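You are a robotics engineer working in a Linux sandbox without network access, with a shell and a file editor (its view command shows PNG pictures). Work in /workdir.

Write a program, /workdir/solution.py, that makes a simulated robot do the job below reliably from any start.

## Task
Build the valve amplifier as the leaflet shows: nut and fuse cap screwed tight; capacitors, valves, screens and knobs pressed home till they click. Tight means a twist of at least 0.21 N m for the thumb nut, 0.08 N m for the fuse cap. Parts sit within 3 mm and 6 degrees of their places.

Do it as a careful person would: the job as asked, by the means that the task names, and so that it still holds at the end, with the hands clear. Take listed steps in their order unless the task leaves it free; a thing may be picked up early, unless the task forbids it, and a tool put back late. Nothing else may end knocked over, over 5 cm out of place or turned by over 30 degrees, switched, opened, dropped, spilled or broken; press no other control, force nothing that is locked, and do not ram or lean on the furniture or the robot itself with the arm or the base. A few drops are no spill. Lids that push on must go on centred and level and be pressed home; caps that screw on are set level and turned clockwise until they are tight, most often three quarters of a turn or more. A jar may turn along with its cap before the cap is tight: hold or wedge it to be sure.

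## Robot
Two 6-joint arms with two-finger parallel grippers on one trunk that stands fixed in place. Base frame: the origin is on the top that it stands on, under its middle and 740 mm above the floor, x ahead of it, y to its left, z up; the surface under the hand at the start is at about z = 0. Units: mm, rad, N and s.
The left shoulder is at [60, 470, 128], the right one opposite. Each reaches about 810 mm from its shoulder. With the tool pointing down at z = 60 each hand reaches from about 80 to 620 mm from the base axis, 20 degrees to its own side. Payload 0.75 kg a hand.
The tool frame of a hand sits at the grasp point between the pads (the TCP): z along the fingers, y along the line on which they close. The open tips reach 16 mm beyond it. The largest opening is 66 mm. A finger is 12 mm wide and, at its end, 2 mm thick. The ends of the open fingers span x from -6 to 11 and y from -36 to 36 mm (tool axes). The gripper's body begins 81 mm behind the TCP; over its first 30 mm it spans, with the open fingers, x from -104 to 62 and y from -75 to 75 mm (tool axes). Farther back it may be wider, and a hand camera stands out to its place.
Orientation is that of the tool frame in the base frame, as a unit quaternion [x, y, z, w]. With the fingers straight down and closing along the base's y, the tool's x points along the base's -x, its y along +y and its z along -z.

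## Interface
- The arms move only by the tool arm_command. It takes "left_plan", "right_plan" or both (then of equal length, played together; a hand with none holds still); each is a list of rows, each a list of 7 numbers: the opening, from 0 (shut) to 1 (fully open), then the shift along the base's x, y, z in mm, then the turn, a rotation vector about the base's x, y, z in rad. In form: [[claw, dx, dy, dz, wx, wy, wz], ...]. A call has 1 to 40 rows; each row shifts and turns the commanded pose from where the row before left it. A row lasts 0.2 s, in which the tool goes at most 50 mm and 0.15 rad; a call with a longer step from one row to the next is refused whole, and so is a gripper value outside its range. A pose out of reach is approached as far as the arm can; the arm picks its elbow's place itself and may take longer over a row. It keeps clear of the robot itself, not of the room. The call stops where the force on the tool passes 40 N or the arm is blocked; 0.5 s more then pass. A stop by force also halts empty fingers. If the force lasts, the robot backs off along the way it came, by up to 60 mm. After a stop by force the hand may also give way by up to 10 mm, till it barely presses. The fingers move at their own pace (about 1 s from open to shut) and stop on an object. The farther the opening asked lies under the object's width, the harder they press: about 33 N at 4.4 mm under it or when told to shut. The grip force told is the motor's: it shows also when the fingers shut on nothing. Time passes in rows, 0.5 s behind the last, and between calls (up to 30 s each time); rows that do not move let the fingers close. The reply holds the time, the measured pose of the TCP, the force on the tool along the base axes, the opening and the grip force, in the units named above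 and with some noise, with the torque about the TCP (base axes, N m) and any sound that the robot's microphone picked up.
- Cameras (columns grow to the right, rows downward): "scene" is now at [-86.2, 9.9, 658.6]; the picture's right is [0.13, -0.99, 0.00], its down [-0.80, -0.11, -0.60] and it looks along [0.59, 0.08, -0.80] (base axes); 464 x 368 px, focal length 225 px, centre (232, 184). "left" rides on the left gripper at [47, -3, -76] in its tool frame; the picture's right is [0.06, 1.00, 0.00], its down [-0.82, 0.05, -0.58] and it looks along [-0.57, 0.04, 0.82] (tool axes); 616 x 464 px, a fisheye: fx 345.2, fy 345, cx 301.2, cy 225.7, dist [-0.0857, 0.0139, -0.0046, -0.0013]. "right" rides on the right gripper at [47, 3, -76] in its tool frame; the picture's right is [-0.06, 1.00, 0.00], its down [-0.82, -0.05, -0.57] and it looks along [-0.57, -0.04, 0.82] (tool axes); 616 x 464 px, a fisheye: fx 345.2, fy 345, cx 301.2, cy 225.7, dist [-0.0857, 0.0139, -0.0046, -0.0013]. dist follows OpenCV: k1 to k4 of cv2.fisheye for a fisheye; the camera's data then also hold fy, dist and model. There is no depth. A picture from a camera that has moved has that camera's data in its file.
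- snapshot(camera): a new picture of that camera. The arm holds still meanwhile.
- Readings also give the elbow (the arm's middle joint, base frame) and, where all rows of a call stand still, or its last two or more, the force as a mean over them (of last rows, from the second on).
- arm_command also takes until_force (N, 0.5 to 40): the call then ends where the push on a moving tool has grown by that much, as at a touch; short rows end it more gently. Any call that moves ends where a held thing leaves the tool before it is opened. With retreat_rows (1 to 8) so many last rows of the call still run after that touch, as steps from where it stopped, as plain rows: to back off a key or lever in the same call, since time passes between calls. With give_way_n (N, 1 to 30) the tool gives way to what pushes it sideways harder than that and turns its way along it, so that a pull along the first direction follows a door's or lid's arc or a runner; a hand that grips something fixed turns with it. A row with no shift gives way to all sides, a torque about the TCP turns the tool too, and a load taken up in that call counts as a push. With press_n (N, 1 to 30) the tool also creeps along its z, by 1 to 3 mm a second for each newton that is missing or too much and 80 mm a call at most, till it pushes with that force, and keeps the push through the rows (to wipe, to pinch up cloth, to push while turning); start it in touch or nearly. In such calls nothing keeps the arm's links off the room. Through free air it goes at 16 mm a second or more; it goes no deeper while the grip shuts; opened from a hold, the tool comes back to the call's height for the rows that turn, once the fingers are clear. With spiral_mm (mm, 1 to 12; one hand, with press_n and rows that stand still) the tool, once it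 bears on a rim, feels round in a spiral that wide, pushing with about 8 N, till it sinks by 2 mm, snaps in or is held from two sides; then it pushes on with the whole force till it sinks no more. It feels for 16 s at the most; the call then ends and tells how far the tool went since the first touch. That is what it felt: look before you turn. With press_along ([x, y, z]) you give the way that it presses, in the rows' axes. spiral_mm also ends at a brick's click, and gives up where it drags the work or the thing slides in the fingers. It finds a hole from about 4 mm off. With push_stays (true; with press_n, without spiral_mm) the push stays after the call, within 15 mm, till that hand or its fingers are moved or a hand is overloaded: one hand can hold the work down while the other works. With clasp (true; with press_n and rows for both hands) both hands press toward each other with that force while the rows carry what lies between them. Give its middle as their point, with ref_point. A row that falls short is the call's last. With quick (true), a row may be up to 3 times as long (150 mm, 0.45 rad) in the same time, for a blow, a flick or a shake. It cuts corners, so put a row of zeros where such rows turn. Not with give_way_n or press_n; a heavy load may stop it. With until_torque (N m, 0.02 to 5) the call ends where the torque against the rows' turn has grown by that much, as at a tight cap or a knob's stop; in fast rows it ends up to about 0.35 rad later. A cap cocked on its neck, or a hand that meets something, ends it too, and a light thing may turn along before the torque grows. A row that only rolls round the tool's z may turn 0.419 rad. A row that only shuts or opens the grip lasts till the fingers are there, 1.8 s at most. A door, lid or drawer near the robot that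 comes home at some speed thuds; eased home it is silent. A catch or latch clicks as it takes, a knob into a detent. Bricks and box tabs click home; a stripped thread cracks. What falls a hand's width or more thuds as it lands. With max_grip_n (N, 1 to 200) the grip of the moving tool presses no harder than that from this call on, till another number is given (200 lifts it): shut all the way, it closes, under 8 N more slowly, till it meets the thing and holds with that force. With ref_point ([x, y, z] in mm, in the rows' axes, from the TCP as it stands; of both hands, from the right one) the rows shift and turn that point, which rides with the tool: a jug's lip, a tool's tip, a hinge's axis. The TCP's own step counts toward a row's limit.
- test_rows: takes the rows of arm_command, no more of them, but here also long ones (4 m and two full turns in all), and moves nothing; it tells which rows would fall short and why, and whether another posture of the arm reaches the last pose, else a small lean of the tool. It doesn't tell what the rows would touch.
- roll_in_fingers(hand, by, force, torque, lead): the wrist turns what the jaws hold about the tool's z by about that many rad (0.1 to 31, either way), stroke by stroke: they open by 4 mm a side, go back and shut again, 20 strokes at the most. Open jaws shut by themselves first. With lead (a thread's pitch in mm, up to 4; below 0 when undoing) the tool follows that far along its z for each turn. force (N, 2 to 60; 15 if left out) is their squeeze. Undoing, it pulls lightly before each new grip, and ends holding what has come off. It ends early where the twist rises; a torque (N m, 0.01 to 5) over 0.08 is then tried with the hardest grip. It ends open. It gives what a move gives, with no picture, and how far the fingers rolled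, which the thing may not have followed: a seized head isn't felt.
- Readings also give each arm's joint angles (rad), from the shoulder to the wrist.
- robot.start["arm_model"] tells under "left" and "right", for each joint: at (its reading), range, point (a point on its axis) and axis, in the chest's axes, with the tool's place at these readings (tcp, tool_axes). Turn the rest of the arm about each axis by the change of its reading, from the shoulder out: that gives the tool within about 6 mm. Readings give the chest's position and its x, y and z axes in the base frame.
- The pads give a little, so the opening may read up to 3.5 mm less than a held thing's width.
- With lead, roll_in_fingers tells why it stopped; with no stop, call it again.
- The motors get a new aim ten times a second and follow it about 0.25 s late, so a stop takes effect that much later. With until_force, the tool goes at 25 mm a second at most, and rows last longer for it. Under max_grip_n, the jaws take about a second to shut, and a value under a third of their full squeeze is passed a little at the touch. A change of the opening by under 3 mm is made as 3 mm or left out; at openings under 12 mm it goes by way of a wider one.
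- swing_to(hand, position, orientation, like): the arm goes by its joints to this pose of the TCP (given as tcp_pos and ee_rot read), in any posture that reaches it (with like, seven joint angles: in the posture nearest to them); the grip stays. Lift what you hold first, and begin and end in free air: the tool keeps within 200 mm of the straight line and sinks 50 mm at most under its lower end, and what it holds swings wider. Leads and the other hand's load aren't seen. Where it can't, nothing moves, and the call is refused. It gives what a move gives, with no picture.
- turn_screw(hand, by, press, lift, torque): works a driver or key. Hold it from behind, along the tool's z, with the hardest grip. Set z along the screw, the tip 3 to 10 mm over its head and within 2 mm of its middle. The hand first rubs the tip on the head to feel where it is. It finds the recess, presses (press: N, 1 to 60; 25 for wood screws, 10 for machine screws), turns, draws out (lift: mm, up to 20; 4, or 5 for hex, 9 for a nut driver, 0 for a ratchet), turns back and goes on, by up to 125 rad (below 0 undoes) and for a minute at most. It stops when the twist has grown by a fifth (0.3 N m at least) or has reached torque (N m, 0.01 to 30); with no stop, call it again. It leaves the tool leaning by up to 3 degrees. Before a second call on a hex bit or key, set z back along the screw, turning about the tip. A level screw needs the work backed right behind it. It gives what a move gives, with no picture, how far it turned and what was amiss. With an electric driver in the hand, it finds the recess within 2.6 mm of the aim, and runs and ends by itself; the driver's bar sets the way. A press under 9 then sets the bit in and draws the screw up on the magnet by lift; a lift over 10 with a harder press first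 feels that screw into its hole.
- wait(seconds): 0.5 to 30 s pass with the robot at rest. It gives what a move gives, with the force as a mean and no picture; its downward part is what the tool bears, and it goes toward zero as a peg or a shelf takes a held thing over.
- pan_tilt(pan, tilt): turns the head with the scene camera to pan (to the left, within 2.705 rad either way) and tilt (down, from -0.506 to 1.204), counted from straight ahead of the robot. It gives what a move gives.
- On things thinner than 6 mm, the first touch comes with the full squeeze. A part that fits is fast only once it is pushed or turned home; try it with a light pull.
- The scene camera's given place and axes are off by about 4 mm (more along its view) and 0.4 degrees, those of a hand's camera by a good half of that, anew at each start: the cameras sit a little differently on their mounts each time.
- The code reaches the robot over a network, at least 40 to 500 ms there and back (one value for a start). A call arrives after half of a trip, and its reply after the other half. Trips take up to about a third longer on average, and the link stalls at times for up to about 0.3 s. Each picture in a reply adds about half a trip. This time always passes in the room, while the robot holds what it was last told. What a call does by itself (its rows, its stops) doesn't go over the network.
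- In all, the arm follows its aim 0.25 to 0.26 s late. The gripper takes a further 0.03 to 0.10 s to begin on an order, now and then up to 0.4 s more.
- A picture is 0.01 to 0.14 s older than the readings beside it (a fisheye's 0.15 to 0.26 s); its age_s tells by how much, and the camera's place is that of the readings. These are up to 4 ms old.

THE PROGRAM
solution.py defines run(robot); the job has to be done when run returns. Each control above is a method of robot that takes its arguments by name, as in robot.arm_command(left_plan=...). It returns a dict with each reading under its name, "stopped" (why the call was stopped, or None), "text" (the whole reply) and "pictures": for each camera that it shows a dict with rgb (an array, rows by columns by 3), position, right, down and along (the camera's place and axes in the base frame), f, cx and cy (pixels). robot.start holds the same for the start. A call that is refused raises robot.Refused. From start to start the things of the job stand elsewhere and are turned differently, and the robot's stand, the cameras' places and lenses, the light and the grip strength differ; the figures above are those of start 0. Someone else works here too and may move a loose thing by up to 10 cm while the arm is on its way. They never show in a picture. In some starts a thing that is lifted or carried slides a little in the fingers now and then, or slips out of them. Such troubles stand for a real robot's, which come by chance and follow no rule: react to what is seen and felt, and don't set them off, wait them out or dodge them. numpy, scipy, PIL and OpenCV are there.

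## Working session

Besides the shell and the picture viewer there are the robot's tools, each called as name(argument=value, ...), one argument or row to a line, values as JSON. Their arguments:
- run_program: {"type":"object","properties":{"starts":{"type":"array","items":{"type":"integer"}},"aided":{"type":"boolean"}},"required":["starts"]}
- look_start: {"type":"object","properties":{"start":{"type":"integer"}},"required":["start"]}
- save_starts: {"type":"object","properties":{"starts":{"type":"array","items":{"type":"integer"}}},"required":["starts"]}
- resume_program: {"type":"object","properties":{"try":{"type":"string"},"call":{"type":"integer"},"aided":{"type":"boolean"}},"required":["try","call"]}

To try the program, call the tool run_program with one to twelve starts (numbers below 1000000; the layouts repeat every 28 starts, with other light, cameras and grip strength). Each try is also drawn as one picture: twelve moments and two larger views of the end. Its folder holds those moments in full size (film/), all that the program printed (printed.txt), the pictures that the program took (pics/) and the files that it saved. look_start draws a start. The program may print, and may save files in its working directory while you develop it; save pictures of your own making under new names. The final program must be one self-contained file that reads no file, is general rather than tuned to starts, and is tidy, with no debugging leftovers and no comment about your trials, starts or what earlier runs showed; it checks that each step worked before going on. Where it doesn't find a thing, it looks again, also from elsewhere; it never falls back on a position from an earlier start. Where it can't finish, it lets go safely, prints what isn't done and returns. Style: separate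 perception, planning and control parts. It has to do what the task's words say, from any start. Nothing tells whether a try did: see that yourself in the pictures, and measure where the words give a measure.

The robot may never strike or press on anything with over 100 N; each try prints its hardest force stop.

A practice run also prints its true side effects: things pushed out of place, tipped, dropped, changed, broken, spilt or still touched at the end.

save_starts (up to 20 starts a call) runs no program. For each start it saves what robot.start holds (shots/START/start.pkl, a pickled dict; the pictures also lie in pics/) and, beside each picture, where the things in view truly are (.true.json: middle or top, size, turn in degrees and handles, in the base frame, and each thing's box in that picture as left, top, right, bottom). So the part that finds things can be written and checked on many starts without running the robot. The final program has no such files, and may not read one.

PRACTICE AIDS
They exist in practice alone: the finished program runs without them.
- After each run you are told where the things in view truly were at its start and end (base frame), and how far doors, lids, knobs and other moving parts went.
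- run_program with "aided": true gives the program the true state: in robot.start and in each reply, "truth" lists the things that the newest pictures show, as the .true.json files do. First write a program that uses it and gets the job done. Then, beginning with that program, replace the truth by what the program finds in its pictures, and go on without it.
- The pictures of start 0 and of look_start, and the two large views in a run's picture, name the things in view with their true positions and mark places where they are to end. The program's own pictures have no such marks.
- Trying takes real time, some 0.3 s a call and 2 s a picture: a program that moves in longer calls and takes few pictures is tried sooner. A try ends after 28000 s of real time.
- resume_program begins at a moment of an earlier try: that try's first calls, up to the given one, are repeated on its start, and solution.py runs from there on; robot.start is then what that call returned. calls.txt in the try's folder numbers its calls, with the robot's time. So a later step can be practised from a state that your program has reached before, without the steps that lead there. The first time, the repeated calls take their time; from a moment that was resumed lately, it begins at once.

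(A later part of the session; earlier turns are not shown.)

```bash
cd /workdir/dev/src; cat 00_head.py 05_kit.py 06_parts.py 10_geometry.py
```

```text
"""Builds the valve amplifier as its leaflet shows."""
import math
from contextlib import suppress
from dataclasses import dataclass
from functools import cached_property, lru_cache
from itertools import cycle, islice

import cv2
import numpy as np
from scipy.spatial.transform import Rotation


# =====================================================================================================
# The kit and the robot (mm). The chassis frame has x from V1 to V6, y towards the back, z up from the table.
# =====================================================================================================

DECK = 40.0
DECK_HALF = (160.0, 100.0)
RIM_TOP = 49.0
BOLT, BOLT_TOP, PAD_RADIUS = (-108.0, 60.0), 92.0, 30.5
FUSE_HOLDER, HOLDER_TOP = (117.8, 61.8), 58.0
VALVE_RINGS = {"V1": (-134.0, -6.0, 12.0, 14.9), "V2": (-80.0, -6.0, 9.4, 12.0), "V3": (-28.0, -6.0, 9.4, 12.0),
               "V4": (24.0, -6.0, 9.4, 12.0), "V5": (79.0, -6.0, 13.9, 16.9), "V6": (135.0, -6.0, 13.9, 16.9)}
CLIP_RINGS = {"C1": (-20.0, 62.0, 16.5), "C2": (45.0, 62.0, 16.5)}
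DIALS, DIAL_RADIUS, SHAFT_TOP = {"GAIN": (-70.0, -66.0), "TONE": (0.0, -66.0), "LEVEL": (70.0, -66.0)}, 17.0, 52.0
LEAFLET_SIZE, LEAFLET_LEAN = (420.0, 300.0), math.radians(30)

SIDES = ("left", "right")
ROBOT_POSTS = [(0, 0, 59, 52), (0, 0, 45, 105), (-8, 0, 28, 700), (60, 470, 105, 25), (60, -470, 105, 25),
               (60, 470, 98, 215), (60, -470, 98, 215)]    # x, y, radius, top
MAX_GAP = 66.0
TIP, TIP_EDGES, PAD = 16.0, np.array([-6.0, 11.0]), np.array([3.0, 0.0, 9.5])
CAMERA_MOUNTS = {"left": ((-28.10, -26.45, 83.60), (47.0, -2.8, -75.75)),
                 "right": ((-26.88, -28.53, 90.17), (47.0, 2.8, -75.75))}

(PLAIN, WARM, WOOD, BLUE, GREEN, GREENISH, RED, REDDISH, ORANGE, YELLOW, BRASS, BAND, GREY, DARK, SHADE, LIT, SMOKY,
 SILVER, MIRROR, METAL, GLASS) = range(21)
STANDING, LYING, UPSIDE_DOWN = "standing", "lying", "upside down"


@dataclass(frozen=True)
class Kind:
    """A kind of part: a body of revolution that is built of cylinders (from, to, radius, look), foot first.

    Its sharp edges are the outlines of its walls (from, to, radius), its rims (height, radius) and a valve's dome.
    """

    name: str
    height: float
    radius: float
    key: int
    usually: str
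    pieces: tuple
    walls: tuple = ()
    rims: tuple = ()
    upright: tuple = ()

    def guise(self, standing):
        """The look that it is first spotted by, and its pieces; a standing valve shows mainly its silvered dome."""
        return (SILVER, self.upright) if standing and self.upright else (self.key, self.pieces)


def valve(name, height, radius, colour, base, plate):
    dome, shoulder = height - 0.5 * radius, 14 + 0.7 * radius
    tint = {GREEN: GREENISH, RED: REDDISH, SMOKY: SHADE}[colour]
    return Kind(name, height, radius, colour, LYING,
                ((0, 16, base, colour), (2, 5, base + 0.05, BAND if colour == SMOKY else PLAIN),
                 (16, height - 9, plate, SMOKY), (height - 9, height - 3, plate, PLAIN),
                 (18, height - 2, radius, GLASS)),
                ((0, 16, base), (shoulder, height - radius, radius), (height - 9.5, height - 6, 0.8 * radius)),
                ((-0.5, 0.97 * base), (shoulder, radius), (height - 9, 0.85 * radius)),
                ((0, 5, base, PLAIN), (5, 16, base, tint), (16, dome - 4, radius, PLAIN),
                 (dome - 1, dome + 1, 0.83 * radius, SILVER)))


def knob(name, colour):
    return Kind(name, 19.5, 11.6, colour, STANDING,
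                ((0, 14.5, 11.6, SHADE), (14.5, 19.5, 11.5, colour), (19, 19.6, 2.5, LIT)),
                ((0, 19.5, 11.5),), ((1.5, 11.4), (13.9, 11.5), (19.7, 10.4)))


TRANSFORMER = Kind("ring transformer", 30, 29, ORANGE, STANDING,
                   ((0, 30, 28.4, ORANGE), (10, 20, 29, PLAIN), (-0.1, 30.1, 3.1, SHADE)),
                   ((4, 26, 28.4), (0, 30, 20)), ((29.5, 3.4), (11.2, 29), (19.5, 28.5), (28.5, 27.5)))
DISC = Kind("clamp disc", 11, 24, GREY, STANDING, ((0, 3, 24, METAL), (3, 11, 10.8, METAL), (-0.1, 11.1, 3.1, SHADE)),
            ((0, 3, 24), (3, 11, 10.6)), ((2.5, 23.9), (11, 10.6), (10.6, 3.4)))
NUT = Kind("thumb nut", 14, 14, YELLOW, STANDING, ((0, 14, 13.8, BRASS), (-0.1, 14.1, 2.8, SHADE)),
           ((0, 14, 13.8),), ((3.8, 13.5), (14.7, 13.3), (14.7, 3.2)))
FUSE = Kind("fuse", 32, 3.2, GREY, STANDING, ((0, 32, 3.15, METAL), (6, 26, 3.2, GREY)),
            ((7, 32, 3.1),), ((7, 3.0), (26, 3.15), (32.5, 3.15)))
FUSE_CAP = Kind("fuse cap", 27, 11, SMOKY, STANDING, ((0, 27, 11, DARK), (26, 27.1, 7.3, GREY)),
                ((0, 27, 11),), ((1.5, 11), (27, 10.3), (27, 7.1)))
CAPACITOR = Kind("capacitor", 46, 15, BLUE, LYING, ((0, 45.6, 15, BLUE), (45, 46, 12, METAL)),
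                 ((0, 46, 15),), ((0.5, 15), (46, 14), (46.3, 11.7)))
SCREEN = Kind("valve screen", 52, 14.5, GREY, LYING,
              ((0, 52, 14.5, METAL), (-0.1, 1, 12.5, DARK), (51, 52.1, 4.5, DARK)),
              ((0, 52, 14.5),), ((1, 14.5), (0, 12.5), (52, 14.5), (52, 5.4)))
GREEN_VALVE = valve("green valve", 46, 10, GREEN, 9.0, 6.0)
RED_VALVE = valve("red valve", 62, 13, RED, 11.4, 7.5)
BLACK_VALVE = valve("black valve", 80, 15.5, SMOKY, 13.4, 9.5)
RED_KNOB, BLUE_KNOB, YELLOW_KNOB = knob("red knob", RED), knob("blue knob", BLUE), knob("yellow knob", YELLOW)
FUSE_STAND = Kind("fuse stand", 36, 15, GREY, STANDING,
                  ((0, 14.9, 15, PLAIN), (14, 15, 14, MIRROR), (15, 35.5, 3.2, PLAIN), (35.5, 36, 3.15, GREY)),
                  ((0, 15, 15), (15, 36, 3.15)), ((0, 15), (15, 15), (30, 3.15), (36, 3.15)))
STAND_TOP, FUSE_IN_STAND = 15.0, 4.0
EMPTY_STAND = Kind("empty fuse stand", STAND_TOP, 15, PLAIN, STANDING, ())
TUBES, EITHER_WAY_UP = (CAPACITOR, SCREEN), (TRANSFORMER, NUT, FUSE)
KIT = {TRANSFORMER: 1, DISC: 1, NUT: 1, FUSE_STAND: 1, FUSE_CAP: 1, CAPACITOR: 2, GREEN_VALVE: 3, SCREEN: 3,
       RED_VALVE: 1, BLACK_VALVE: 2, RED_KNOB: 1, BLUE_KNOB: 1, YELLOW_KNOB: 1}


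SLIDE, PRESS, SCREW = "slide", "press", "screw"
LEAD_IN, PITCH = 4.5, 1.0


@dataclass(frozen=True)
class Seat:
    """A step of the leaflet: a part's place on the chassis, and the heights of its foot on the way there.

    Above `clear` it is free to move sideways, at `entry` it meets the narrow fit, and at `home` it is to stay.
    It is surely in once it is `sunk` mm below the entry. What is screwed on is tight at `torque`, and is tried with
    each of the `trials` (N m).
    """

    name: str
    kind: Kind
    at: tuple
    clear: float
    entry: float
    home: float
    way: str
    sunk: float = 4.2
    torque: float = 0.0
    trials: tuple = ()

    def frame(self, chassis, height):
        return shifted(chassis, chassis[:3, :3] @ [*self.at[:2], height])


STEPS = (
    Seat("transformer", TRANSFORMER, BOLT, BOLT_TOP, BOLT_TOP, DECK, SLIDE, 5.5),
    Seat("clamp disc", DISC, BOLT, BOLT_TOP, BOLT_TOP, DECK + 30, SLIDE, 5.5),
    Seat("thumb nut", NUT, BOLT, BOLT_TOP, BOLT_TOP, DECK + 41, SCREW, 2.8, 0.21, (0.15, 0.22, 0.27, 0.33)),
    Seat("fuse", FUSE, FUSE_HOLDER, HOLDER_TOP, HOLDER_TOP, DECK, SLIDE, 5.5),
    Seat("fuse cap", FUSE_CAP, FUSE_HOLDER, DECK + 32, HOLDER_TOP, DECK + 10, SCREW, 1.1, 0.08, (0.1, 0.16)),
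    *(Seat(name, CAPACITOR, CLIP_RINGS[name], RIM_TOP, RIM_TOP, DECK, PRESS) for name in ("C1", "C2")),
    *(Seat(name, GREEN_VALVE, VALVE_RINGS[name], RIM_TOP, RIM_TOP, DECK, PRESS) for name in ("V2", "V3", "V4")),
    *(Seat("screen " + name, SCREEN, VALVE_RINGS[name], DECK + 46, RIM_TOP, DECK, PRESS)
      for name in ("V2", "V3", "V4")),
    Seat("V1", RED_VALVE, VALVE_RINGS["V1"], RIM_TOP, RIM_TOP, DECK, PRESS),
    *(Seat(name, BLACK_VALVE, VALVE_RINGS[name], RIM_TOP, RIM_TOP, DECK, PRESS) for name in ("V5", "V6")),
    *(Seat(name, kind, DIALS[name], SHAFT_TOP, SHAFT_TOP, DECK + 1, PRESS)
      for name, kind in (("GAIN", RED_KNOB), ("TONE", BLUE_KNOB), ("LEVEL", YELLOW_KNOB))))


@dataclass(eq=False)
class Part:
    """A part's pose, with how well it fits the pictures, how much of it they show and how sure its way round is.

    One that stands loose in a seat knows that seat.
    """

    kind: Kind
    foot: np.ndarray
    axis: np.ndarray
    fit: float = 0.0
    view: float = 0.0
    way_round: float = 0.0
    seat: Seat = None

    @classmethod
    def at(cls, kind, frame):
        return cls(kind, frame[:3, 3], frame[:3, 2])

    @property
    def middle(self):
        return self.foot + self.axis * self.kind.height / 2

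    @property
    def state(self):
        return STANDING if self.axis[2] > 0.7 else UPSIDE_DOWN if self.axis[2] < -0.7 else LYING

    @property
    def heading(self):
        return math.atan2(self.axis[1], self.axis[0])

    @property
    def level(self):
        """The height of what it rests on."""
        return self.middle[2] - self.kind.radius * np.hypot(*self.axis[:2]) - self.kind.height / 2 * abs(self.axis[2])

    @property
    def astray(self):
        """Whether it has fallen onto the chassis, where it may rest at any tilt."""
        return self.level > DECK / 2 and not self.seat

    @property
    def topples(self):
        """Whether it is the disc on its edge."""
        return self.kind is DISC and self.state == LYING and not self.astray

    @property
    def top(self):
        return 2 * self.middle[2] - self.level

    @property
    def core(self):
        """Points along its axis that lie a radius or more from its ends."""
        reach = max(self.kind.height / 2 - self.kind.radius, 0)
        return self.middle + np.linspace(-1, 1, 5)[:, None] * self.axis * reach

    @property
    def frame(self):
        """A frame at its foot with z along its axis; if it lies, x points straight down."""
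        first, second = square_to(self.axis)
        return pose(np.column_stack([second, -first, self.axis]), self.foot)

    def reversed(self):
        head = self.foot + self.axis * self.kind.height
        return Part(self.kind, head, -self.axis, self.fit, self.view, -self.way_round)

    def at_rest(self):
        """How it ends up on the table once it is let go."""
        if not self.topples:
            return self
        fall = self.kind.radius * (1 - self.axis[2]) * heading(self.heading)
        return Part(self.kind, self.foot * [1, 1, 0] - fall, UP)

    def cylinders(self):
        """Rows of middle, axis, radius and half height."""
        kind = self.kind
        pieces = kind.pieces if kind in (DISC, FUSE_STAND) else [(0, kind.height, kind.radius, PLAIN)]
        return [(*(self.foot + self.axis * (low + high) / 2), *self.axis, radius, (high - low) / 2)
                for low, high, radius, _ in pieces]


# =====================================================================================================
# Geometry
# =====================================================================================================

UP = np.array([0.0, 0.0, 1.0])


def unit(v):
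    return v / np.maximum(np.linalg.norm(v, axis=-1, keepdims=True), 1e-12)


def heading(angle):
    return np.array([math.cos(angle), math.sin(angle), 0.0])


def rotation(vector):
    return cv2.Rodrigues(np.asarray(vector, float))[0]


def rotation_vector(matrix):
    return Rotation.from_matrix(matrix).as_rotvec()


def turn_between(a, b):
    """The rotation vector that takes the unit vector a to the unit vector b."""
    axis = np.cross(a, b)
    return unit(axis) * math.atan2(np.linalg.norm(axis), a @ b)


def pose(rot=None, place=(0, 0, 0)):
    result = np.eye(4)
    if rot is not None:
        result[:3, :3] = rot
    result[:3, 3] = place
    return result


def inverse(frame):
    return pose(frame[:3, :3].T, -frame[:3, :3].T @ frame[:3, 3])


def carry(frame, points):
    return np.asarray(points, float) @ frame[:3, :3].T + frame[:3, 3]


def nudged(frame, step):
    """The frame shifted by step[:3] and turned about its own origin by step[3:], both in the outer axes."""
    return pose(rotation(step[3:]) @ frame[:3, :3], frame[:3, 3] + step[:3])


def shifted(frames, shift):
    result = frames.copy()
    result[..., :3, 3] += shift
    return result


def step_between(start, end):
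    return np.r_[end[:3, 3] - start[:3, 3], rotation_vector(end[:3, :3] @ start[:3, :3].T)]


def square_to(axis):
    """Two unit vectors at right angles to the axis and to each other."""
    first = unit(np.cross(axis, [1.0, 0, 0] if abs(axis[2]) > 0.7 else UP))
    return first, np.cross(axis, first)


def hand_turn(azimuth, lean=0.0):
    """Tool axes with the fingers down, the camera's side towards the azimuth, the tips leant that way."""
    side = heading(azimuth)
    x = side * math.cos(lean) + UP * math.sin(lean)
    z = side * math.sin(lean) - UP * math.cos(lean)
    return np.column_stack([x, np.cross(z, x), z])


class Kinematics:
    """An arm of ideal build: its six joint angles and its tool pose."""

    UPPER_ARM = (59.55, 300.0)
    FOREARM = 300.0
    HAND = 199.7
    LOW = np.array([-3.05, -1.81, 0.035, -3.05, -1.83, -3.05])
    HIGH = np.array([3.05, 1.22, 3.10, 3.05, 2.199, 3.05])
    FLANGE = np.array([[0, 0, 1.0], [0, 1, 0], [-1, 0, 0]])

    def __init__(self, side):
        self.sign = 1 if side == "left" else -1
        self.shoulder = np.array([60.0, 470.0 * self.sign, 128.0])

    def chain(self, q):
        """The tool pose, with a point on each joint's axis and the axes."""
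        s = self.sign
        axes = np.array([[0, 0, -s], [0, 1, 0], [0, 1, 0], [-s, 0, 0], [0, 1, 0], [-s, 0, 0]], float)
        links = ([0, 0, 0], [self.UPPER_ARM[0], 0, self.UPPER_ARM[1]], [self.FOREARM, 0, 0],
                 [0, 0, 0], [0, 0, 0], [self.HAND, 0, 0])
        rot, place, points = np.eye(3), self.shoulder, np.zeros((6, 3))
        for i, angle in enumerate(q - np.array([0, 0, math.pi / 2, 0, 0, 0])):
            turn = rotation(axes[i] * angle)
            points[i], axes[i] = place, rot @ axes[i]
            rot = rot @ turn
            place = place + rot @ links[i]
        return pose(rot @ self.FLANGE, place), points, axes

    def forward(self, q):
        return self.chain(q)[0]

    def refine(self, q, place):
        """Sharpens coarse joint readings by the finer reading of the tool's place."""
        tool, points, axes = self.chain(q)
        slopes = np.cross(axes, tool[:3, 3] - points)
        return q + slopes @ np.linalg.solve(slopes.T @ slopes + 150 ** 2 * np.eye(3), place - tool[:3, 3])

    def wrist(self, tools):
        return tools[..., :3, 3] - self.HAND * tools[..., :3, 2] - self.shoulder

    def solve(self, tools):
        """The joint angles for tool poses, elbow up and wrist unflipped; NaN where they are too far."""
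        x, y, z = np.moveaxis(self.wrist(tools), -1, 0)
        upper, span = math.hypot(*self.UPPER_ARM), np.sqrt(x * x + y * y + z * z)
        span = np.where((100 < span) & (span < upper + self.FOREARM), span, np.nan)
        bend, azimuth = math.atan2(*self.UPPER_ARM), np.arctan2(y, x)
        at_shoulder = np.arccos((upper ** 2 + span ** 2 - self.FOREARM ** 2) / (2 * upper * span))
        at_elbow = np.arccos((upper ** 2 + self.FOREARM ** 2 - span ** 2) / (2 * upper * self.FOREARM))
        q2, q3 = np.arctan2(np.hypot(x, y), z) - at_shoulder - bend, math.pi - at_elbow + bend
        c, s, level, rise = np.cos(azimuth), np.sin(azimuth), np.sin(q2 + q3), np.cos(q2 + q3)
        forearm = np.array([[c * level, s * level, rise], [-s, c, 0 * c], [-c * rise, -s * rise, level]])
        m = np.moveaxis(forearm, (0, 1), (-2, -1)) @ tools[..., :3, :3] @ self.FLANGE.T
        roll, spin = np.arctan2(m[..., 1, 0], -m[..., 2, 0]), np.arctan2(m[..., 0, 1], m[..., 0, 2])
        pitch = np.arccos(np.clip(m[..., 0, 0], -1, 1))
        return np.stack([-self.sign * azimuth, q2, q3, -self.sign * roll, pitch, -self.sign * spin], -1)

    def ease(self, tools):
        """The rad that poses keep from the limits, a straight wrist or elbow and the mast; below 0: too few."""
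        q, out = self.solve(tools), np.linalg.norm(self.wrist(tools)[..., :2], axis=-1)
        spare = np.minimum(q - self.LOW - [0.17, 0.17, 0.46, 0.17, 2.18, 0.17],
                           self.HIGH - q - [0.17, 0.1, 0.1, 0.17, 0.12, 0.17])
        from_mast = np.maximum(1.56 - q[..., 0], (410 - out) / 200)
        return np.nan_to_num(np.min([spare.min(-1), out / 110 - 1, from_mast], 0), nan=-1.0)

    def weight_torques(self, tool, points, axes):
        """What the links' weight asks of each joint, in N m."""
        masses = ((0.3 * points[1] + 0.7 * points[2], 0.79, 2), (0.6 * points[2] + 0.4 * points[4], 0.74, 3),
                  (0.55 * points[4] + 0.45 * tool[:3, 3], 0.75, 6))
        torques = np.zeros(6)
        for place, mass, joints in masses:
            arm = (place - points[:joints]) * 9.81e-3 * mass
            torques[:joints] += axes[:joints, 1] * arm[:, 0] - axes[:joints, 0] * arm[:, 1]
        return torques
```

```bash
cd /workdir/dev/src; cat 20_pictures.py 24_table.py 27_edges.py
```

```text
# =====================================================================================================
# Perception: pictures
# =====================================================================================================

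FINGER_EDGES = np.array([[[9.0, 3.4, 13.5], [16.0, 17.6, -21.0]],       # front; y counts from the gripping face
                         [[7.0, -0.1, 15.7], [0.5, -0.1, 15.8]],        # tip
                         [[-2.5, 0.2, 12.3], [-22.0, 5.35, -45.0]]])    # back
FINGER_OUTLINE = np.array([[8.6, -0.1, 15.7], [-1.3, -0.1, 15.8], [-12.8, 2.9, -18.0], [-24.3, 5.9, -51.7],
                           [-30.0, 3.0, -80.0], [10.0, 45.0, -80.0], [30.0, 36.0, -51.0], [29.5, 20.0, -49.5],
                           [16.0, 17.6, -21.0], [8.6, 2.5, 15.7]])


class Picture:
    """A camera's picture, with the camera's pose in the base frame as well as it is known."""

    def __init__(self, data, balance=1.0):
        self.rgb, self.balance = np.ascontiguousarray(data["rgb"], np.uint8), np.float32(balance)
        u, _, v = np.linalg.svd(np.column_stack([data["right"], data["down"], data["along"]]))
        self.place = pose(u @ v, data["position"])
        self.taken = None
        self.focal = np.array([data["f"], data.get("fy", data["f"])], float)
        self.centre = np.array([data["cx"], data["cy"]], float)
        self.lens = np.array(data["dist"], float) if data.get("model") == "fisheye" else None
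        self.blocked = np.zeros(self.rgb.shape[:2], np.uint8)
        if self.lens is not None:
            self.blocked[:] = 1
            cv2.circle(self.blocked, tuple(self.centre.astype(int)), int(0.885 * self.focal[0]), 0, -1)

    @property
    def eye(self):
        return self.place[:3, 3]

    @property
    @lru_cache(maxsize=1)
    def smooth(self):
        return cv2.GaussianBlur(self.rgb.astype(np.float32) * self.balance, (0, 0), 0.8) + 8

    @cached_property
    def margin(self):
        """The blocked pixels, with those near them and near the border."""
        return cv2.dilate(self.blocked, np.ones((41, 41)), borderType=cv2.BORDER_CONSTANT, borderValue=1)

    def bent(self, angle):
        a, k = angle * angle, self.lens
        return angle * (1 + a * (k[0] + a * (k[1] + a * (k[2] + a * k[3]))))

    def pixels(self, local):
        """Where points given in the camera's axes show."""
        if self.lens is None:
            return local[..., :2] / np.maximum(local[..., 2:], 1e-3) * self.focal + self.centre
        off = np.hypot(local[..., 0], local[..., 1]) + 1e-9
        angle = np.arctan2(off, local[..., 2])
        radius = self.bent(np.minimum(angle, 1.2)) + np.maximum(angle - 1.2, 0)
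        return local[..., :2] * (radius / off)[..., None] * self.focal + self.centre

    def project(self, points, place=None):
        place = self.place if place is None else place
        return self.pixels((points - place[:3, 3]) @ place[:3, :3])

    def rays(self, pixels):
        flat = (np.asarray(pixels, float) - self.centre) / self.focal
        if self.lens is None:
            return unit(np.concatenate([flat, np.ones_like(flat[..., :1])], -1)) @ self.place[:3, :3].T
        radius = np.linalg.norm(flat, axis=-1, keepdims=True) + 1e-12
        angles = np.linspace(0, 1.25, 500)
        angle = np.interp(radius, self.bent(angles), angles)
        return np.concatenate([flat * np.sin(angle) / radius, np.cos(angle)], -1) @ self.place[:3, :3].T

    def on_level(self, pixels, height):
        """The points at that height which the pixels show."""
        rays = self.rays(pixels)
        return self.eye + rays * (height - self.eye[2]) / np.minimum(rays[..., 2:], -0.02)

    def sees(self, points, blocked=None):
        return sample(self.blocked if blocked is None else blocked, self.project(points), 1) == 0

    def block_fingers(self, tool, gap):
        for side in (-1, 1):
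            ring = (FINGER_OUTLINE + [0, gap / 2, 0]) * [1, side, 1]
            dense = np.concatenate([np.linspace(a, b, 6) for a, b in zip(ring, np.roll(ring, -1, 0))])
            outline = np.round(self.project(carry(tool, dense))).astype(np.int32)
            cv2.fillPoly(self.blocked, [outline], 1)
            cv2.polylines(self.blocked, [outline], True, 1, 5)

    def behind(self, cylinders):
        """The blocked pixels, with those that these cylinders cover."""
        blocked = self.blocked.copy()
        angles = np.arange(12)[:, None] * math.pi / 6
        for *middle, ax, ay, az, radius, half in cylinders:
            axis = np.array([ax, ay, az])
            first, second = square_to(axis)
            ring = middle + (radius + 1.5) * (np.cos(angles) * first + np.sin(angles) * second)
            corners = self.project(np.r_[ring + axis * half, ring - axis * half])
            cv2.fillConvexPoly(blocked, cv2.convexHull(np.round(corners).astype(np.int32)), 1)
        return blocked


def sample(image, pixels, outside=0):
    """The image's values at pixel positions of any shape."""
    flat = np.asarray(pixels, np.float32).reshape(-1, 2)
    count = len(flat)
    rows = np.zeros((count // 1024 + 1, 1024, 2), np.float32)
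    rows.reshape(-1, 2)[:count] = flat
    kind = cv2.INTER_NEAREST if image.dtype == np.uint8 else cv2.INTER_LINEAR
    values = cv2.remap(image, rows, None, kind, borderValue=(outside,) * 4)
    return values.reshape((-1,) + image.shape[2:])[:count].reshape(pixels.shape[:-1] + image.shape[2:])


def blueness(picture):
    return np.log(picture.smooth[..., 2] / picture.smooth[..., 0])


def white_balance(picture, points):
    """Colour gains that bring the wood, which shows at most of these points, to its usual tone."""
    points = points[picture.sees(points)]
    tint = np.percentile(sample(blueness(picture), picture.project(points)), 35) + 0.67 if len(points) > 10 else 0.0
    return np.exp(tint * np.array([0.55, 0, -0.55]))


class Scan:
    """Short lines across the edges that a model predicts, on which the real edges are looked for."""

    STEP = 0.25

    def __init__(self, pixels, along, towards, reach, blocked):
        across = unit(np.stack([-along[:, 1], along[:, 0]], 1))
        self.across = across * np.where((across * towards).sum(1) < 0, -1, 1)[:, None]
        self.pixels = pixels
        self.offsets = np.arange(-reach, reach + 0.01, self.STEP)
        self.free = sample(blocked, self.line(0), 1) == 0

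    def line(self, shift):
        return self.pixels[:, None] + (self.offsets + shift)[None, :, None] * self.across[:, None]

    def rise(self, image, width=0.75):
        return sample(image, self.line(width)) - sample(image, self.line(-width))

    def ridge(self, image):
        return sample(image, self.line(0)) - (sample(image, self.line(-2)) + sample(image, self.line(2))) / 2

    def peaks(self, response, least):
        """The best place on each line, and whether it is a clear peak in free view."""
        best = np.where(self.free, response, -np.inf).argmax(1)
        rows, inner = np.arange(len(best)), np.clip(best, 1, len(self.offsets) - 2)
        good = (best == inner) & (response[rows, best] > least)
        good &= self.free[rows, inner - 1] & self.free[rows, inner + 1]
        return self.pixels + self.offsets[best][:, None] * self.across, good


def robust_fit(misses, start, spread, tolerance, rounds=4):
    """Minimises misses(x), in pixels and with outliers, near x = 0; returns x and the data's information."""
    x = np.array(start, float)
    for _ in range(rounds):
        miss = misses(x)
        slopes = np.array([(misses(x + d) - miss) / d.sum() for d in np.diag(np.minimum(spread, 1) * 1e-3)])
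        weighted = slopes / (1 + (miss / tolerance) ** 2) / tolerance ** 2
        information = weighted @ slopes.T
        x -= np.linalg.solve(information + np.diag(spread ** -2.0), weighted @ miss + x / spread ** 2)
    return x, information


def camera_seat(pictures, mount):
    """Where a hand's camera truly sits, from the outline of the open fingers in several of its pictures."""
    image, picture = sum(p.smooth.max(-1) / np.median(p.smooth.max(-1)) for p in pictures) / len(pictures), pictures[0]
    points, along, outward = [], [], []
    for side in (-1, 1):
        for (a, b), out in zip(FINGER_EDGES, ([1, 0, 0], [0, -1, 0], [0, -1, 0])):
            count = 8 if np.linalg.norm(b - a) < 10 else 16
            points += list((np.linspace(a, b, count) + [0, MAX_GAP / 2, 0]) * [1, side, 1])
            along += [unit(b - a) * [1, side, 1]] * count
            outward += [np.array(out) * [1, side, 1]] * count
    points, along, outward = np.array(points), np.array(along), np.array(outward)
    shift, spread = np.zeros(6), np.array([2.0] * 3 + [0.002] * 3)
    for reach in (26, 14, 7, 4, 2):
        place = nudged(mount, shift)
        pixels = picture.project(points, place)
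        scan = Scan(pixels, picture.project(points + 0.1 * along, place) - pixels,
                    picture.project(points + 0.1 * outward, place) - pixels, reach, np.zeros_like(picture.blocked))
        found, good = scan.peaks(scan.rise(image), 0.03)

        def misses(x):
            return ((picture.project(points, nudged(mount, x)) - found) * scan.across).sum(1)[good]

        shift, _ = robust_fit(misses, shift, spread, max(0.5, reach / 4))
    return nudged(mount, shift) if good.mean() > 0.5 else mount


def climb(score, guesses, spread, rounds=4, count=480):
    """Random search: keeps the best guesses and scatters new ones ever closer around them."""
    random = np.random.default_rng(0)
    for _ in range(rounds):
        best = guesses[np.argsort(-score(guesses))[:3 + count // 50]]
        guesses = np.r_[best, np.resize(best, (count, len(spread))) + random.normal(size=(count, len(spread))) * spread]
        spread = spread * 0.45
    scores = score(guesses)
    return guesses[scores.argmax()], scores.max()


# =====================================================================================================
# Perception: the leaflet and the wall
# =====================================================================================================

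def find_leaflet(picture, chassis):
    """The frame of the leaflet's lower edge (x towards its back), which stands behind the chassis."""
    width, height = LEAFLET_SIZE
    across, up = np.linspace(-width / 2, width / 2, 30), np.linspace(0, height, 20)
    border = np.array([(y, h, 0, s) for y in across for h, s in ((0, -1), (height, 1))]
                      + [(s * width / 2, h, s, 0) for h in up for s in (-1, 1)])
    flat = np.r_[border[:, :2] - 5 * border[:, 2:], border[:, :2] + 7 * border[:, 2:]]
    points = np.c_[flat[:, 1] * math.sin(LEAFLET_LEAN), flat[:, 0], flat[:, 1] * math.cos(LEAFLET_LEAN)]
    white = np.log(cv2.dilate(picture.smooth.min(-1), np.ones((2, 2))))

    def score(guesses):
        turned = points @ Rotation.from_rotvec(-guesses[:, 2:] * UP).as_matrix()
        sides = sample(white, picture.project(turned + np.c_[guesses[:, :2], np.zeros(len(guesses))][:, None]))
        return np.clip(sides[:, :len(border)] - sides[:, len(border):], -0.3, 0.3).sum(1)

    middle = np.array([530.0, chassis[1, 3], 0.0])
    guesses = middle + np.random.default_rng(0).uniform(-1, 1, (8000, 3)) * [130, 220, 0.2]
    (x, y, yaw), _ = climb(score, guesses, np.array([8, 12, 0.03]))
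    return pose(rotation(UP * yaw), [x, y, 0])


def find_wall(picture, leaflet):
    """How far ahead the wall is at which the table ends behind the leaflet."""
    ahead, aside = np.arange(170, 310, 3.0), np.arange(-560, 560, 6.0)
    beside = aside[np.abs(aside) > LEAFLET_SIZE[0] / 2]
    points = leaflet[:3, 3] + np.stack(np.meshgrid(ahead, beside, [0], indexing="ij"), -1)[:, :, 0]
    tint = sample(blueness(picture), picture.project(points))
    return points[2:-2][np.clip(tint[4:] - tint[:-4], -0.1, 0.3).sum(1).argmax(), 0, 0]


# =====================================================================================================
# Perception: a part's exact pose, from its edges in a close picture
# =====================================================================================================

@lru_cache(maxsize=2)
def edge_field(picture, blur):
    """At each pixel, the doubled angle of the edge there as a vector that is the longer the sharper the edge is."""
    image = cv2.GaussianBlur(np.log(picture.rgb + np.float32(12)), (0, 0), blur)
    dx, dy = (cv2.Sobel(image, -1, *order, scale=blur / 8) for order in ((1, 0), (0, 1)))
    doubled = np.dstack([(dy * dy - dx * dx).sum(-1), -2 * (dx * dy).sum(-1)])
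    return doubled / (np.linalg.norm(doubled, axis=-1, keepdims=True) + 0.001) ** 0.75


def outline(kind, eye):
    """Points on the edges that an eye sees of a part, and the edges' directions, all in the part's frame."""
    points, along = [], []
    for height, radius in kind.rims:
        angles = np.linspace(0, 2 * math.pi, 16 + int(2 * radius), endpoint=False)
        ring = np.c_[np.cos(angles), np.sin(angles), 0 * angles]
        points.append(radius * ring + UP * height)
        along.append(np.cross(UP, ring))
    for low, high, radius in kind.walls:
        heights = np.arange(low + 1, high, 2.5)[:, None]
        for side in (-1, 1) * int(np.hypot(*eye[:2]) > 1.5 * radius):
            angle = math.atan2(eye[1], eye[0]) + side * math.acos(radius / np.hypot(*eye[:2]))
            points.append(radius * heading(angle) + UP * heights)
            along.append(UP + 0 * heights)
    if kind.upright:
        centre = UP * (kind.height - kind.radius)
        sight, share = unit(eye - centre), kind.radius / np.linalg.norm(eye - centre)
        ring = np.array([heading(angle) for angle in np.arange(48) * math.pi / 24]) @ [*square_to(sight), sight]
        dome = kind.radius * (share * sight + math.sqrt(1 - share ** 2) * ring)
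        points.append(centre + dome[dome[:, 2] > 0])
        along.append(np.cross(sight, ring)[dome[:, 2] > 0])
    points, along = np.concatenate(points), np.concatenate(along)
    rays = points + unit(eye - points) * np.arange(1, 60, 1.0)[:, None, None]
    radii, heights = np.hypot(rays[..., 0], rays[..., 1]), rays[..., 2]
    hidden = np.any([(radii < radius - 0.3) & (low + 0.2 < heights) & (heights < high - 0.2)
                     for low, high, radius in kind.walls], (0, 1))
    return points[~hidden], along[~hidden]


def fit_edges(picture, kind, frame, motions, pivot, bound=np.inf):
    """A part's frame, moved till its edges lie on those of the picture.

    The rows of motions are the usual shifts and turns about the pivot; much larger ones need clear evidence, and none
    is more than `bound` times as large.
    """
    def moved(guesses):
        steps = guesses @ motions
        turns = Rotation.from_rotvec(steps[:, 3:]).as_matrix()
        return turns @ frame[:3, :3], pivot + steps[:, :3] + turns @ (frame[:3, 3] - pivot)

    reach = np.abs(motions[:, :3]).sum(1) + np.abs(motions[:, 3:]).sum(1) * kind.height / 2
    pixel = np.linalg.norm(pivot - picture.eye) / picture.focal[0]
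    best, random = np.zeros(len(motions)), np.random.default_rng(0)
    wide, narrow = np.linspace(0, 5, 2000)[:, None], np.ones((200, 1)) * np.minimum(2 * pixel / reach, 1)
    for blur, spread in ((2.0, wide), (1.0, narrow)):
        here = pose(*(value[0] for value in moved(best[None])))
        points, along = outline(kind, carry(inverse(here), picture.eye))
        pixels = picture.project(carry(here, points))
        x, y = unit(picture.project(carry(here, points + 0.1 * along)) - pixels).T
        doubled, edges = np.c_[x * x - y * y, 2 * x * y], edge_field(picture, blur)

        def score(guesses):
            rots, feet = moved(guesses)
            seen = sample(edges, picture.project(points @ np.swapaxes(rots, 1, 2) + feet[:, None]))
            prior = 0.035 * np.log1p((guesses ** 2).sum(1) / 3) + np.maximum(np.abs(guesses).max(1) - bound, 0)
            return (seen * doubled).sum(-1).mean(1) - prior

        guesses = best + random.normal(size=(len(spread), len(best))) * spread
        best, _ = climb(score, guesses, np.minimum(blur * pixel / reach, 1.5), 4, 150)
    return pose(*(value[0] for value in moved(best[None])))


def fit_held(picture, tool, kind, held):
    """Where a part truly sits in the fingers, which may have let it slide or swing a little.

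    Glass shows faint edges, which tell little of how deep it sits. The thin fuse has too few to be followed far, and
    they hardly tell its tilt where the camera looks along it.
    """
    across, along, swing, bound = (0.5, 0.3, 0.008, np.inf) if kind.upright else (0.7, 1.2, 0.008, np.inf)
    if kind is FUSE:
        across, along, swing, bound = 0.5, 0.6, 0.025 if held[0, 2] < 0.26 else 0.004, 3
    motions = np.diag([across, 0.2, along, 0, swing, 0])[[0, 1, 2, 4]] @ np.kron(np.eye(2), tool[:3, :3].T)
    frame = fit_edges(picture, kind, tool @ held, motions, carry(tool, PAD), bound)
    note('in hand', step_between(held, inverse(tool) @ frame) * [1, 1, 1, 57.3, 57.3, 57.3])
    return inverse(tool) @ frame


def holder_is_empty(picture, mouth):
    """Whether the fuse holder's mouth, at this frame, shows black inside its rim."""
    ring = np.array([heading(angle) for angle in np.arange(12) * math.pi / 6])
    inside, rim = (np.percentile(sample(picture.smooth[..., 1], picture.project(carry(mouth, radius * ring))), rank)
                   for radius, rank in ((1.8, 70), (5.5, 40)))
    note('mouth', float(inside / rim))
    return inside < 0.6 * rim
```

```bash
cd /workdir/dev/src; cat 26_parts.py
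```

```text
# =====================================================================================================
# Perception: the parts
# =====================================================================================================

def tones(picture):
    """Each pixel's warmth, greenness and lightness, counted from those of the wood around it."""
    r, g, b = np.moveaxis(np.log(picture.smooth), -1, 0)
    values = np.dstack([r - b, g - (r + b) / 2, g])
    small = values[::8, ::8]
    wood = (np.abs(small[..., 0] - 0.7) < 0.35) & (np.abs(small[..., 1] - 0.06) < 0.15) & (small[..., 2] > 3.7)
    wood &= picture.blocked[::8, ::8] == 0
    usual = np.median(small[wood], 0) if wood.sum() > 25 else np.array([0.65, 0.05, 4.8])
    wood &= np.abs(small[..., 0] - usual[0] + 0.3 * np.maximum(small[..., 2] - usual[2], 0)) < 0.17
    sums = cv2.GaussianBlur(np.dstack([(small - usual) * wood[..., None], wood]).astype(np.float32), (0, 0), 4)
    local = (usual + sums[..., :3] / (sums[..., 3:] + 0.03)).astype(np.float32)
    return values - cv2.resize(local, values.shape[1::-1])


@lru_cache(maxsize=1)
def looks_of(picture):
    """For each look, an image that runs from -1 (unlike it) to 1 (like it); 0 where the view is blocked."""
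    warm, green, light = np.moveaxis(tones(picture), -1, 0)
    bright = np.clip(light, 0, 1)
    looks = np.zeros((GLASS + 1,) + warm.shape, np.float32)

    def define(look, *margins):
        looks[look] = np.clip(np.min(margins, 0), -1, 1) * (picture.blocked == 0)

    define(WARM, (warm + light + 0.72) * 2.5)
    define(WOOD, (0.17 - np.abs(warm)) * 10, (0.08 - np.abs(green)) * 20, (light + 0.8) * 4)
    define(BLUE, (-0.255 - green - 0.15 * warm + 0.5 * np.clip(-0.9 - warm, 0, 0.3)) * 9, (-0.4 - warm) * 4)
    define(GREEN, (green - 0.15) * 7, (-0.05 - warm) * 4)
    define(RED, (-0.17 - green) * 7, (warm + 0.3) * 4)
    define(GREENISH, (green - 0.03) * 9)
    define(REDDISH, (-0.04 - green) * 9)
    define(ORANGE, (warm - 0.25 + 0.6 * bright) * 3.5, (0.17 - green) * 12, (green + 0.15) * 10)
    define(YELLOW, (green + 0.08 * np.clip(warm, 0, 1) - 0.13 + 0.1 * bright) * 9, (warm + 0.8 * bright + 0.05) * 4)
    define(GREY, (-0.23 - warm) * 5, (light + 1.5 * np.minimum(warm + 0.55, 0) + 0.33) * 4, (0.08 - green) * 12,
           (green + 0.17) * 15)
    define(BRASS, (light - 0.25) * 4, (-0.1 - warm) * 5, np.minimum((green + 0.08) * 15, 0.6))
    define(BAND, np.maximum((green - 0.035) * 14, -0.2), np.maximum((warm + 0.35) * 4, -0.2))
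    define(LIT, (light + 0.6) * 2.5)
    define(SHADE, (-0.35 - light) * 2.5)
    define(SMOKY, (-0.2 - warm) * 6, (warm + 0.74) * 8, (0.1 - green) * 12, (green + 0.19) * 15,
           1.1 - 2.5 * np.clip(light, 0, 0.6))
    define(DARK, (-0.66 - light - 0.8 * warm) * 3, (warm - light + 0.27) * 4, (0.1 - green) * 10, (green + 0.17) * 15)
    define(SILVER, (-0.3 - warm) * 5, (warm + 1.0) * 6, (0.1 - green) * 12, (green + 0.2) * 15)
    define(SMOKY, np.maximum(looks[SMOKY], looks[DARK]))
    define(BRASS, np.maximum(looks[BRASS], looks[YELLOW]))
    define(MIRROR, -np.maximum(np.maximum(looks[BLUE], 0.5 * looks[DARK]), 0))
    return looks


def cast(kind, feet, axes, eye, rays, grown=0.0):
    """For each pose (foot, axis) of a part and each ray, the look that the ray meets; -1 where it passes by."""
    offsets, axes, rays = (np.asarray(v, np.float32) for v in (eye - feet, axes, rays))
    start, climb_rate = (offsets * axes).sum(1)[:, None], axes @ rays.T
    climb_rate[np.abs(climb_rate) < 1e-5] = 1e-5
    a = np.maximum(1 - climb_rate ** 2, 1e-6)
    b = offsets @ rays.T - climb_rate * start
    spare = b * b - a * ((offsets ** 2).sum(1)[:, None] - start ** 2)
    nearest, met = np.full(a.shape, np.inf, np.float32), np.full(a.shape, -1, np.int8)
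    for low, high, radius, look in kind.guise(axes[0, 2] > 0.7)[1]:
        root = np.sqrt(np.maximum(spare + a * (radius + grown) ** 2, 0))
        ends = (low - grown - start) / climb_rate, (high + grown - start) / climb_rate
        wall, face = (-b - root) / a, np.minimum(*ends)
        enter = np.maximum(wall, face)
        hit = (enter < np.minimum((root - b) / a, np.maximum(*ends))) & (enter < nearest)
        if look == GLASS:
            met[hit & (met < 0)] = GLASS
            continue
        if look == METAL:
            outward = offsets[:, 2:] + enter * rays[:, 2] - (start + enter * climb_rate) * axes[:, 2:]
            upward = rays[:, 2] + 2 * np.where(wall > face, root * outward / radius ** 2, -climb_rate * axes[:, 2:])
            look = np.where(upward > 0.05, GREY, MIRROR)
        nearest, met = np.where(hit, enter, nearest), np.where(hit, look, met).astype(np.int8)
    return met


def off_robot(points):
    """Which points lie beside the robot's own feet."""
    return np.all([np.hypot(points[..., 0] - x, points[..., 1] - y) > radius for x, y, radius, _ in ROBOT_POSTS], 0)


class Patch:
    """The rays of a picture through a ball, with the looks that they show; the robot's dark feet count for nothing."""

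    def __init__(self, picture, middle, radius, count):
        self.eye = picture.eye
        across, up = square_to(unit(middle - self.eye))
        index = np.arange(count) + 0.5
        distance = np.linalg.norm(middle - self.eye)
        widest = radius * distance / math.sqrt(max(distance ** 2 - radius ** 2, 0.3 * distance ** 2))
        reach, angles = widest * np.sqrt(index / count), 2.39996 * index
        points = middle + (reach * np.cos(angles))[:, None] * across + (reach * np.sin(angles))[:, None] * up
        self.rays = unit(points - self.eye)
        pixels = picture.project(points)
        self.free = (sample(picture.blocked, pixels, 1) == 0) & off_robot(picture.on_level(pixels, 10.0))
        self.looks = np.array([sample(image, pixels) for image in looks_of(picture)] + [np.zeros(count)]) * self.free

    def scores(self, kind, feet, axes):
        met = cast(kind, feet, axes, self.eye, self.rays)
        return (self.looks[met, np.arange(len(self.rays))] * np.where(met == BAND, 3, 1)).sum(1)

    def judge(self, kind, foot, axis):
        """How well a part at this pose fits (1 at best), and how much of it is in view."""
        met, grown = (cast(kind, foot[None], axis[None], self.eye, self.rays, size)[0] for size in (0, 1.5))
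        around = (cast(kind, foot[None], axis[None], self.eye, self.rays, 6)[0] >= 0) & (grown < 0) & self.free
        values = self.looks[met, np.arange(len(met))]
        groups = [values[(met == look) & self.free] for look in range(BLUE, MIRROR)]
        weights = np.sqrt([len(group) for group in groups])
        if not weights.any() or not around.any():
            return 0.0, 0.0
        inside = sum(weight * group.mean() for weight, group in zip(weights, groups) if weight) / weights.sum()
        spill = (self.looks[kind.guise(axis[2] > 0.7)[0], around] > 0).mean()
        fit = inside + values[met >= MIRROR].sum() / (met >= 0).sum() - 1.5 * spill
        return float(fit), float(self.free[met >= 0].mean())


def resting(kind, state, guesses, level=0.0):
    """Feet and axes for rows of (x, y, heading) of a part's middle."""
    if state == LYING:
        axes = np.c_[np.cos(guesses[:, 2]), np.sin(guesses[:, 2]), np.zeros(len(guesses))]
    else:
        axes = np.tile(UP if state == STANDING else -UP, (len(guesses), 1))
    height = level + (kind.radius if state == LYING else kind.height / 2)
    return np.c_[guesses[:, :2], np.full(len(guesses), height)] - axes * kind.height / 2, axes


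def fit_resting(picture, kind, state, middle, heading_guess, doubt, level=0.0, rays=500):
    """Fits a part that rests on a level, near a guess of its middle and of its heading (None: any)."""
    size = math.hypot(kind.radius, kind.height / 2)
    turn = 0.0 if state != LYING else doubt / 40
    headings = np.linspace(0, 2 * math.pi, 400) if heading_guess is None else heading_guess + math.pi * np.arange(120)
    guesses = np.random.default_rng(0).normal(size=(len(headings), 3)) * [doubt, doubt, turn] / 2
    guesses += np.c_[np.tile(middle[:2], (len(headings), 1)), headings]
    middle = np.r_[middle[:2], level + (kind.radius if state == LYING else kind.height / 2)]
    for count, spread in ((400, doubt / 3), (rays, doubt / 16 + 0.4)):
        patch = Patch(picture, middle, size + 3 * spread + 6, count)
        best, value = climb(lambda g: patch.scores(kind, *resting(kind, state, g, level)), guesses,
                            np.array([spread, spread, spread / 25]), 3, 60)
        guesses, middle[:2] = best[None], best[:2]
    feet, axes = resting(kind, state, np.array([best, best + [0, 0, math.pi]]), level)
    lead = np.subtract(*patch.scores(kind, feet, axes))
    index = int(lead < 0)
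    part = Part(kind, feet[index], axes[index], *patch.judge(kind, feet[index], axes[index]), abs(lead) / max(value, 1))
    if kind is FUSE_STAND:
        part.fit = min(part.fit, rim_contrast(picture, part))
    return part


def rim_contrast(picture, stand):
    """How clearly the wooden stand's top is lighter than what lies around it."""
    ring = np.array([heading(angle) for angle in np.arange(24) * math.pi / 12])
    inner, outer = (stand.foot + UP * STAND_TOP + (stand.kind.radius + step) * ring for step in (-2, 2))
    top, around = (sample(picture.smooth, picture.project(points), 1) for points in (inner, outer))
    contrast = np.log(top / around)
    free = picture.sees(inner) & picture.sees(outer)
    return float(np.clip(10 * contrast[free, 0], -1, 1).mean()) if free.sum() > 8 else 0.0


def way_round_by_ends(picture, tube):
    """Evidence that a lying capacitor or screen points as its axis says: its metal top mirrors the wood."""
    for sign in (1, -1):
        end = tube.middle + sign * tube.axis * tube.kind.height / 2
        facing = sign * tube.axis @ unit(picture.eye - end)
        points = end + np.array([y * np.cross(UP, tube.axis) + z * UP for y in (-9, -7, 7, 9) for z in (-3, 0, 3)])
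        if facing > 0.25:
            seen = sample(looks_of(picture)[WARM], picture.project(points)).mean()
            return sign * seen * min(4 * (facing - 0.25), 1) * min(250 / np.linalg.norm(picture.eye - end), 1)
    return 0.0


def seeds(picture, look, room):
    """Pixels in the middle of patches of a look that lie on the wood, with each patch's half width in mm."""
    looks = looks_of(picture)
    image = cv2.GaussianBlur(np.maximum(looks[look], 0), (0, 0), 1.5)
    depth = cv2.distanceTransform((image > 0.2).astype(np.uint8), cv2.DIST_L2, 3) + image
    rows, columns = np.nonzero((depth >= cv2.dilate(depth, np.ones((21, 21)))) & (image > 0.3))
    order = np.argsort(-depth[rows, columns])
    pixels = np.c_[columns, rows][order].astype(float)
    spots = picture.on_level(pixels, 15.0)
    distance = np.linalg.norm(spots - picture.eye, axis=1)
    ring = spots[:, None] + 50 * np.array([heading(a) for a in np.arange(16) * math.pi / 8])
    wood = sample(looks[WOOD], picture.project(ring)) * (room.from_furniture(ring) > 10)
    good = (wood.sum(1) > 0.5) & (distance < 450) & room.in_work_area(spots) & ~room.hidden(picture.eye, spots)
    return zip(pixels[good], (depth[rows, columns][order] * distance / picture.focal[0])[good])


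def ways_to_rest(kind):
    return (STANDING, LYING) if kind in EITHER_WAY_UP else (STANDING, LYING, UPSIDE_DOWN)


def find_loose(picture, room, kinds, any_state=False):
    """Every part of these kinds that the picture seems to show on the table."""
    finds = []
    guises = [(kind, state, *kind.guise(state == STANDING)) for kind in kinds
              for state in (ways_to_rest(kind) if any_state else (kind.usually,))]
    for look in sorted({key for _, _, key, _ in guises}, key=lambda look: (look == GREY, look)):
        for pixel, half_width in seeds(picture, look, room):
            ray = picture.rays(pixel)[None]
            if any(f.fit > 0.4 and cast(f.kind, f.foot[None], f.axis[None], picture.eye, ray, 2)[0, 0] >= 0
                   for f in finds):
                continue
            for kind, state, _, pieces in (guise for guise in guises if guise[2] == look):
                size = max(radius for *_, radius, shown in pieces if shown in (look, METAL, DARK, BRASS))
                if not 0.3 * size < half_width < 1.35 * size + 2 + (state != LYING) * size * kind.height / 150:
                    continue
                start = picture.on_level(pixel, kind.radius if state == LYING else 0.85 * kind.height)
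                find = fit_resting(picture, kind, state, start, None if state == LYING else 0.0,
                                   8 + kind.height / 3 if state == LYING else 4 + size / 2)
                clear = room.from_furniture(find.core * [1, 1, 0] + UP * 15).min() > kind.radius - 3
                if find.fit > 0.15 and find.view > 0.6 and clear:
                    finds.append(find)
    return finds


def overlap(a, b):
    """How deep two parts would lie in each other."""
    apart = np.linalg.norm((a.core[:, None] - b.core)[..., :2], axis=-1).min()
    return a.kind.radius + b.kind.radius - apart


def refit(picture, part, doubt, rays=500):
    """A part fitted anew in a picture, as round as it was, with what the picture tells for that way round."""
    seen = fit_resting(picture, part.kind, part.state, part.middle, part.heading, doubt, part.level, rays)
    seen = seen if seen.axis @ part.axis >= 0 else seen.reversed()
    if seen.state == LYING and seen.kind in TUBES:
        seen.way_round = way_round_by_ends(picture, seen) * (seen.fit > 0.2)
    elif seen.state == LYING:
        seen.way_round = 5 * seen.way_round * max(seen.fit, 0)
    return seen


def seen_close(picture, part):
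    """A part fitted anew in a close picture, and turned end for end if that fits better."""
    seen = refit(picture, part, 8, 2000)
    if part.state == LYING:
        seen.way_round = 2 * seen.way_round + min(part.way_round, 1)
        return seen if seen.way_round >= 0 else seen.reversed()
    if part.kind.usually == LYING:
        return max(seen, refit(picture, part.reversed(), 8, 2000), key=lambda fit: fit.fit)
    return seen


def averaged(find, fits, eyes):
    """One pose from a find's fits in several pictures; it fits the worse the less they agree."""
    weights = np.array([(f.view * 250 / max(np.linalg.norm(f.middle - eye), 200)) ** 3 for f, eye in zip(fits, eyes)])
    support = np.array([f.fit for f in fits]) * weights
    if not (support > 0).any():
        return Part(find.kind, find.foot, find.axis)
    trust = np.maximum(support, 0) ** 2
    axis, middle = unit(trust @ [f.axis for f in fits]), trust @ [f.middle for f in fits] / trust.sum()
    scatter = np.array([np.linalg.norm(f.middle - middle) + 20 * np.linalg.norm(np.cross(f.axis, axis)) for f in fits])
    fit = np.minimum(support, support / (1 + (scatter / 8) ** 4)).sum() / (weights.sum() + 0.3)
    way_round = [f.way_round for f in fits] @ (np.ones(len(fits)) if find.kind in TUBES else weights)
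    part = Part(find.kind, middle - axis * find.kind.height / 2, axis, fit, 1.0, way_round)
    return part if way_round >= 0 else part.reversed()


def take_stock(pictures, room, wanted, known=(), any_state=False):
    """The best finds in the pictures for the wanted numbers of each kind, apart from the known parts."""
    candidates = []
    for find in sorted((f for p in pictures for f in find_loose(p, room, wanted, any_state)), key=lambda f: -f.fit):
        alike = [c for c in candidates if c.kind is find.kind and c.state == find.state]
        if not any(np.linalg.norm(c.middle - find.middle) < 10 for c in alike):
            candidates.append(find)
    fits, eyes = {find: [] for find in candidates}, {find: [] for find in candidates}
    for picture in pictures:
        for find in candidates:
            hidden = room.hidden(picture.eye, find.foot + np.linspace(0, find.kind.height, 5)[:, None] * find.axis)
            if np.linalg.norm(find.middle - picture.eye) < 480 and picture.sees(find.middle[None])[0] and not hidden[2]:
                seen = refit(picture, find, 6)
                seen.view *= 1 - hidden.mean()
                fits[find].append(seen)
                eyes[find].append(picture.eye)
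    chosen = []
    for find in sorted((averaged(c, fits[c], eyes[c]) for c in candidates), key=lambda f: -f.fit):
        lacking = sum(c.kind is find.kind for c in chosen) < wanted[find.kind]
        if lacking and find.fit > 0.15 and all(overlap(find, other) < 8 for other in (*chosen, *known)):
            chosen.append(find)
    return chosen


def bare_cells(picture, cells):
    """Which cells of the table the picture shows as bare wood."""
    rays = cells - picture.eye
    distance = np.linalg.norm(rays, axis=-1)
    wood = sample(cv2.blur(looks_of(picture)[WOOD], (3, 3)), picture.project(cells))
    return (wood > 0.1) & (distance < 650) & (rays[..., 2] < -0.35 * distance)
```

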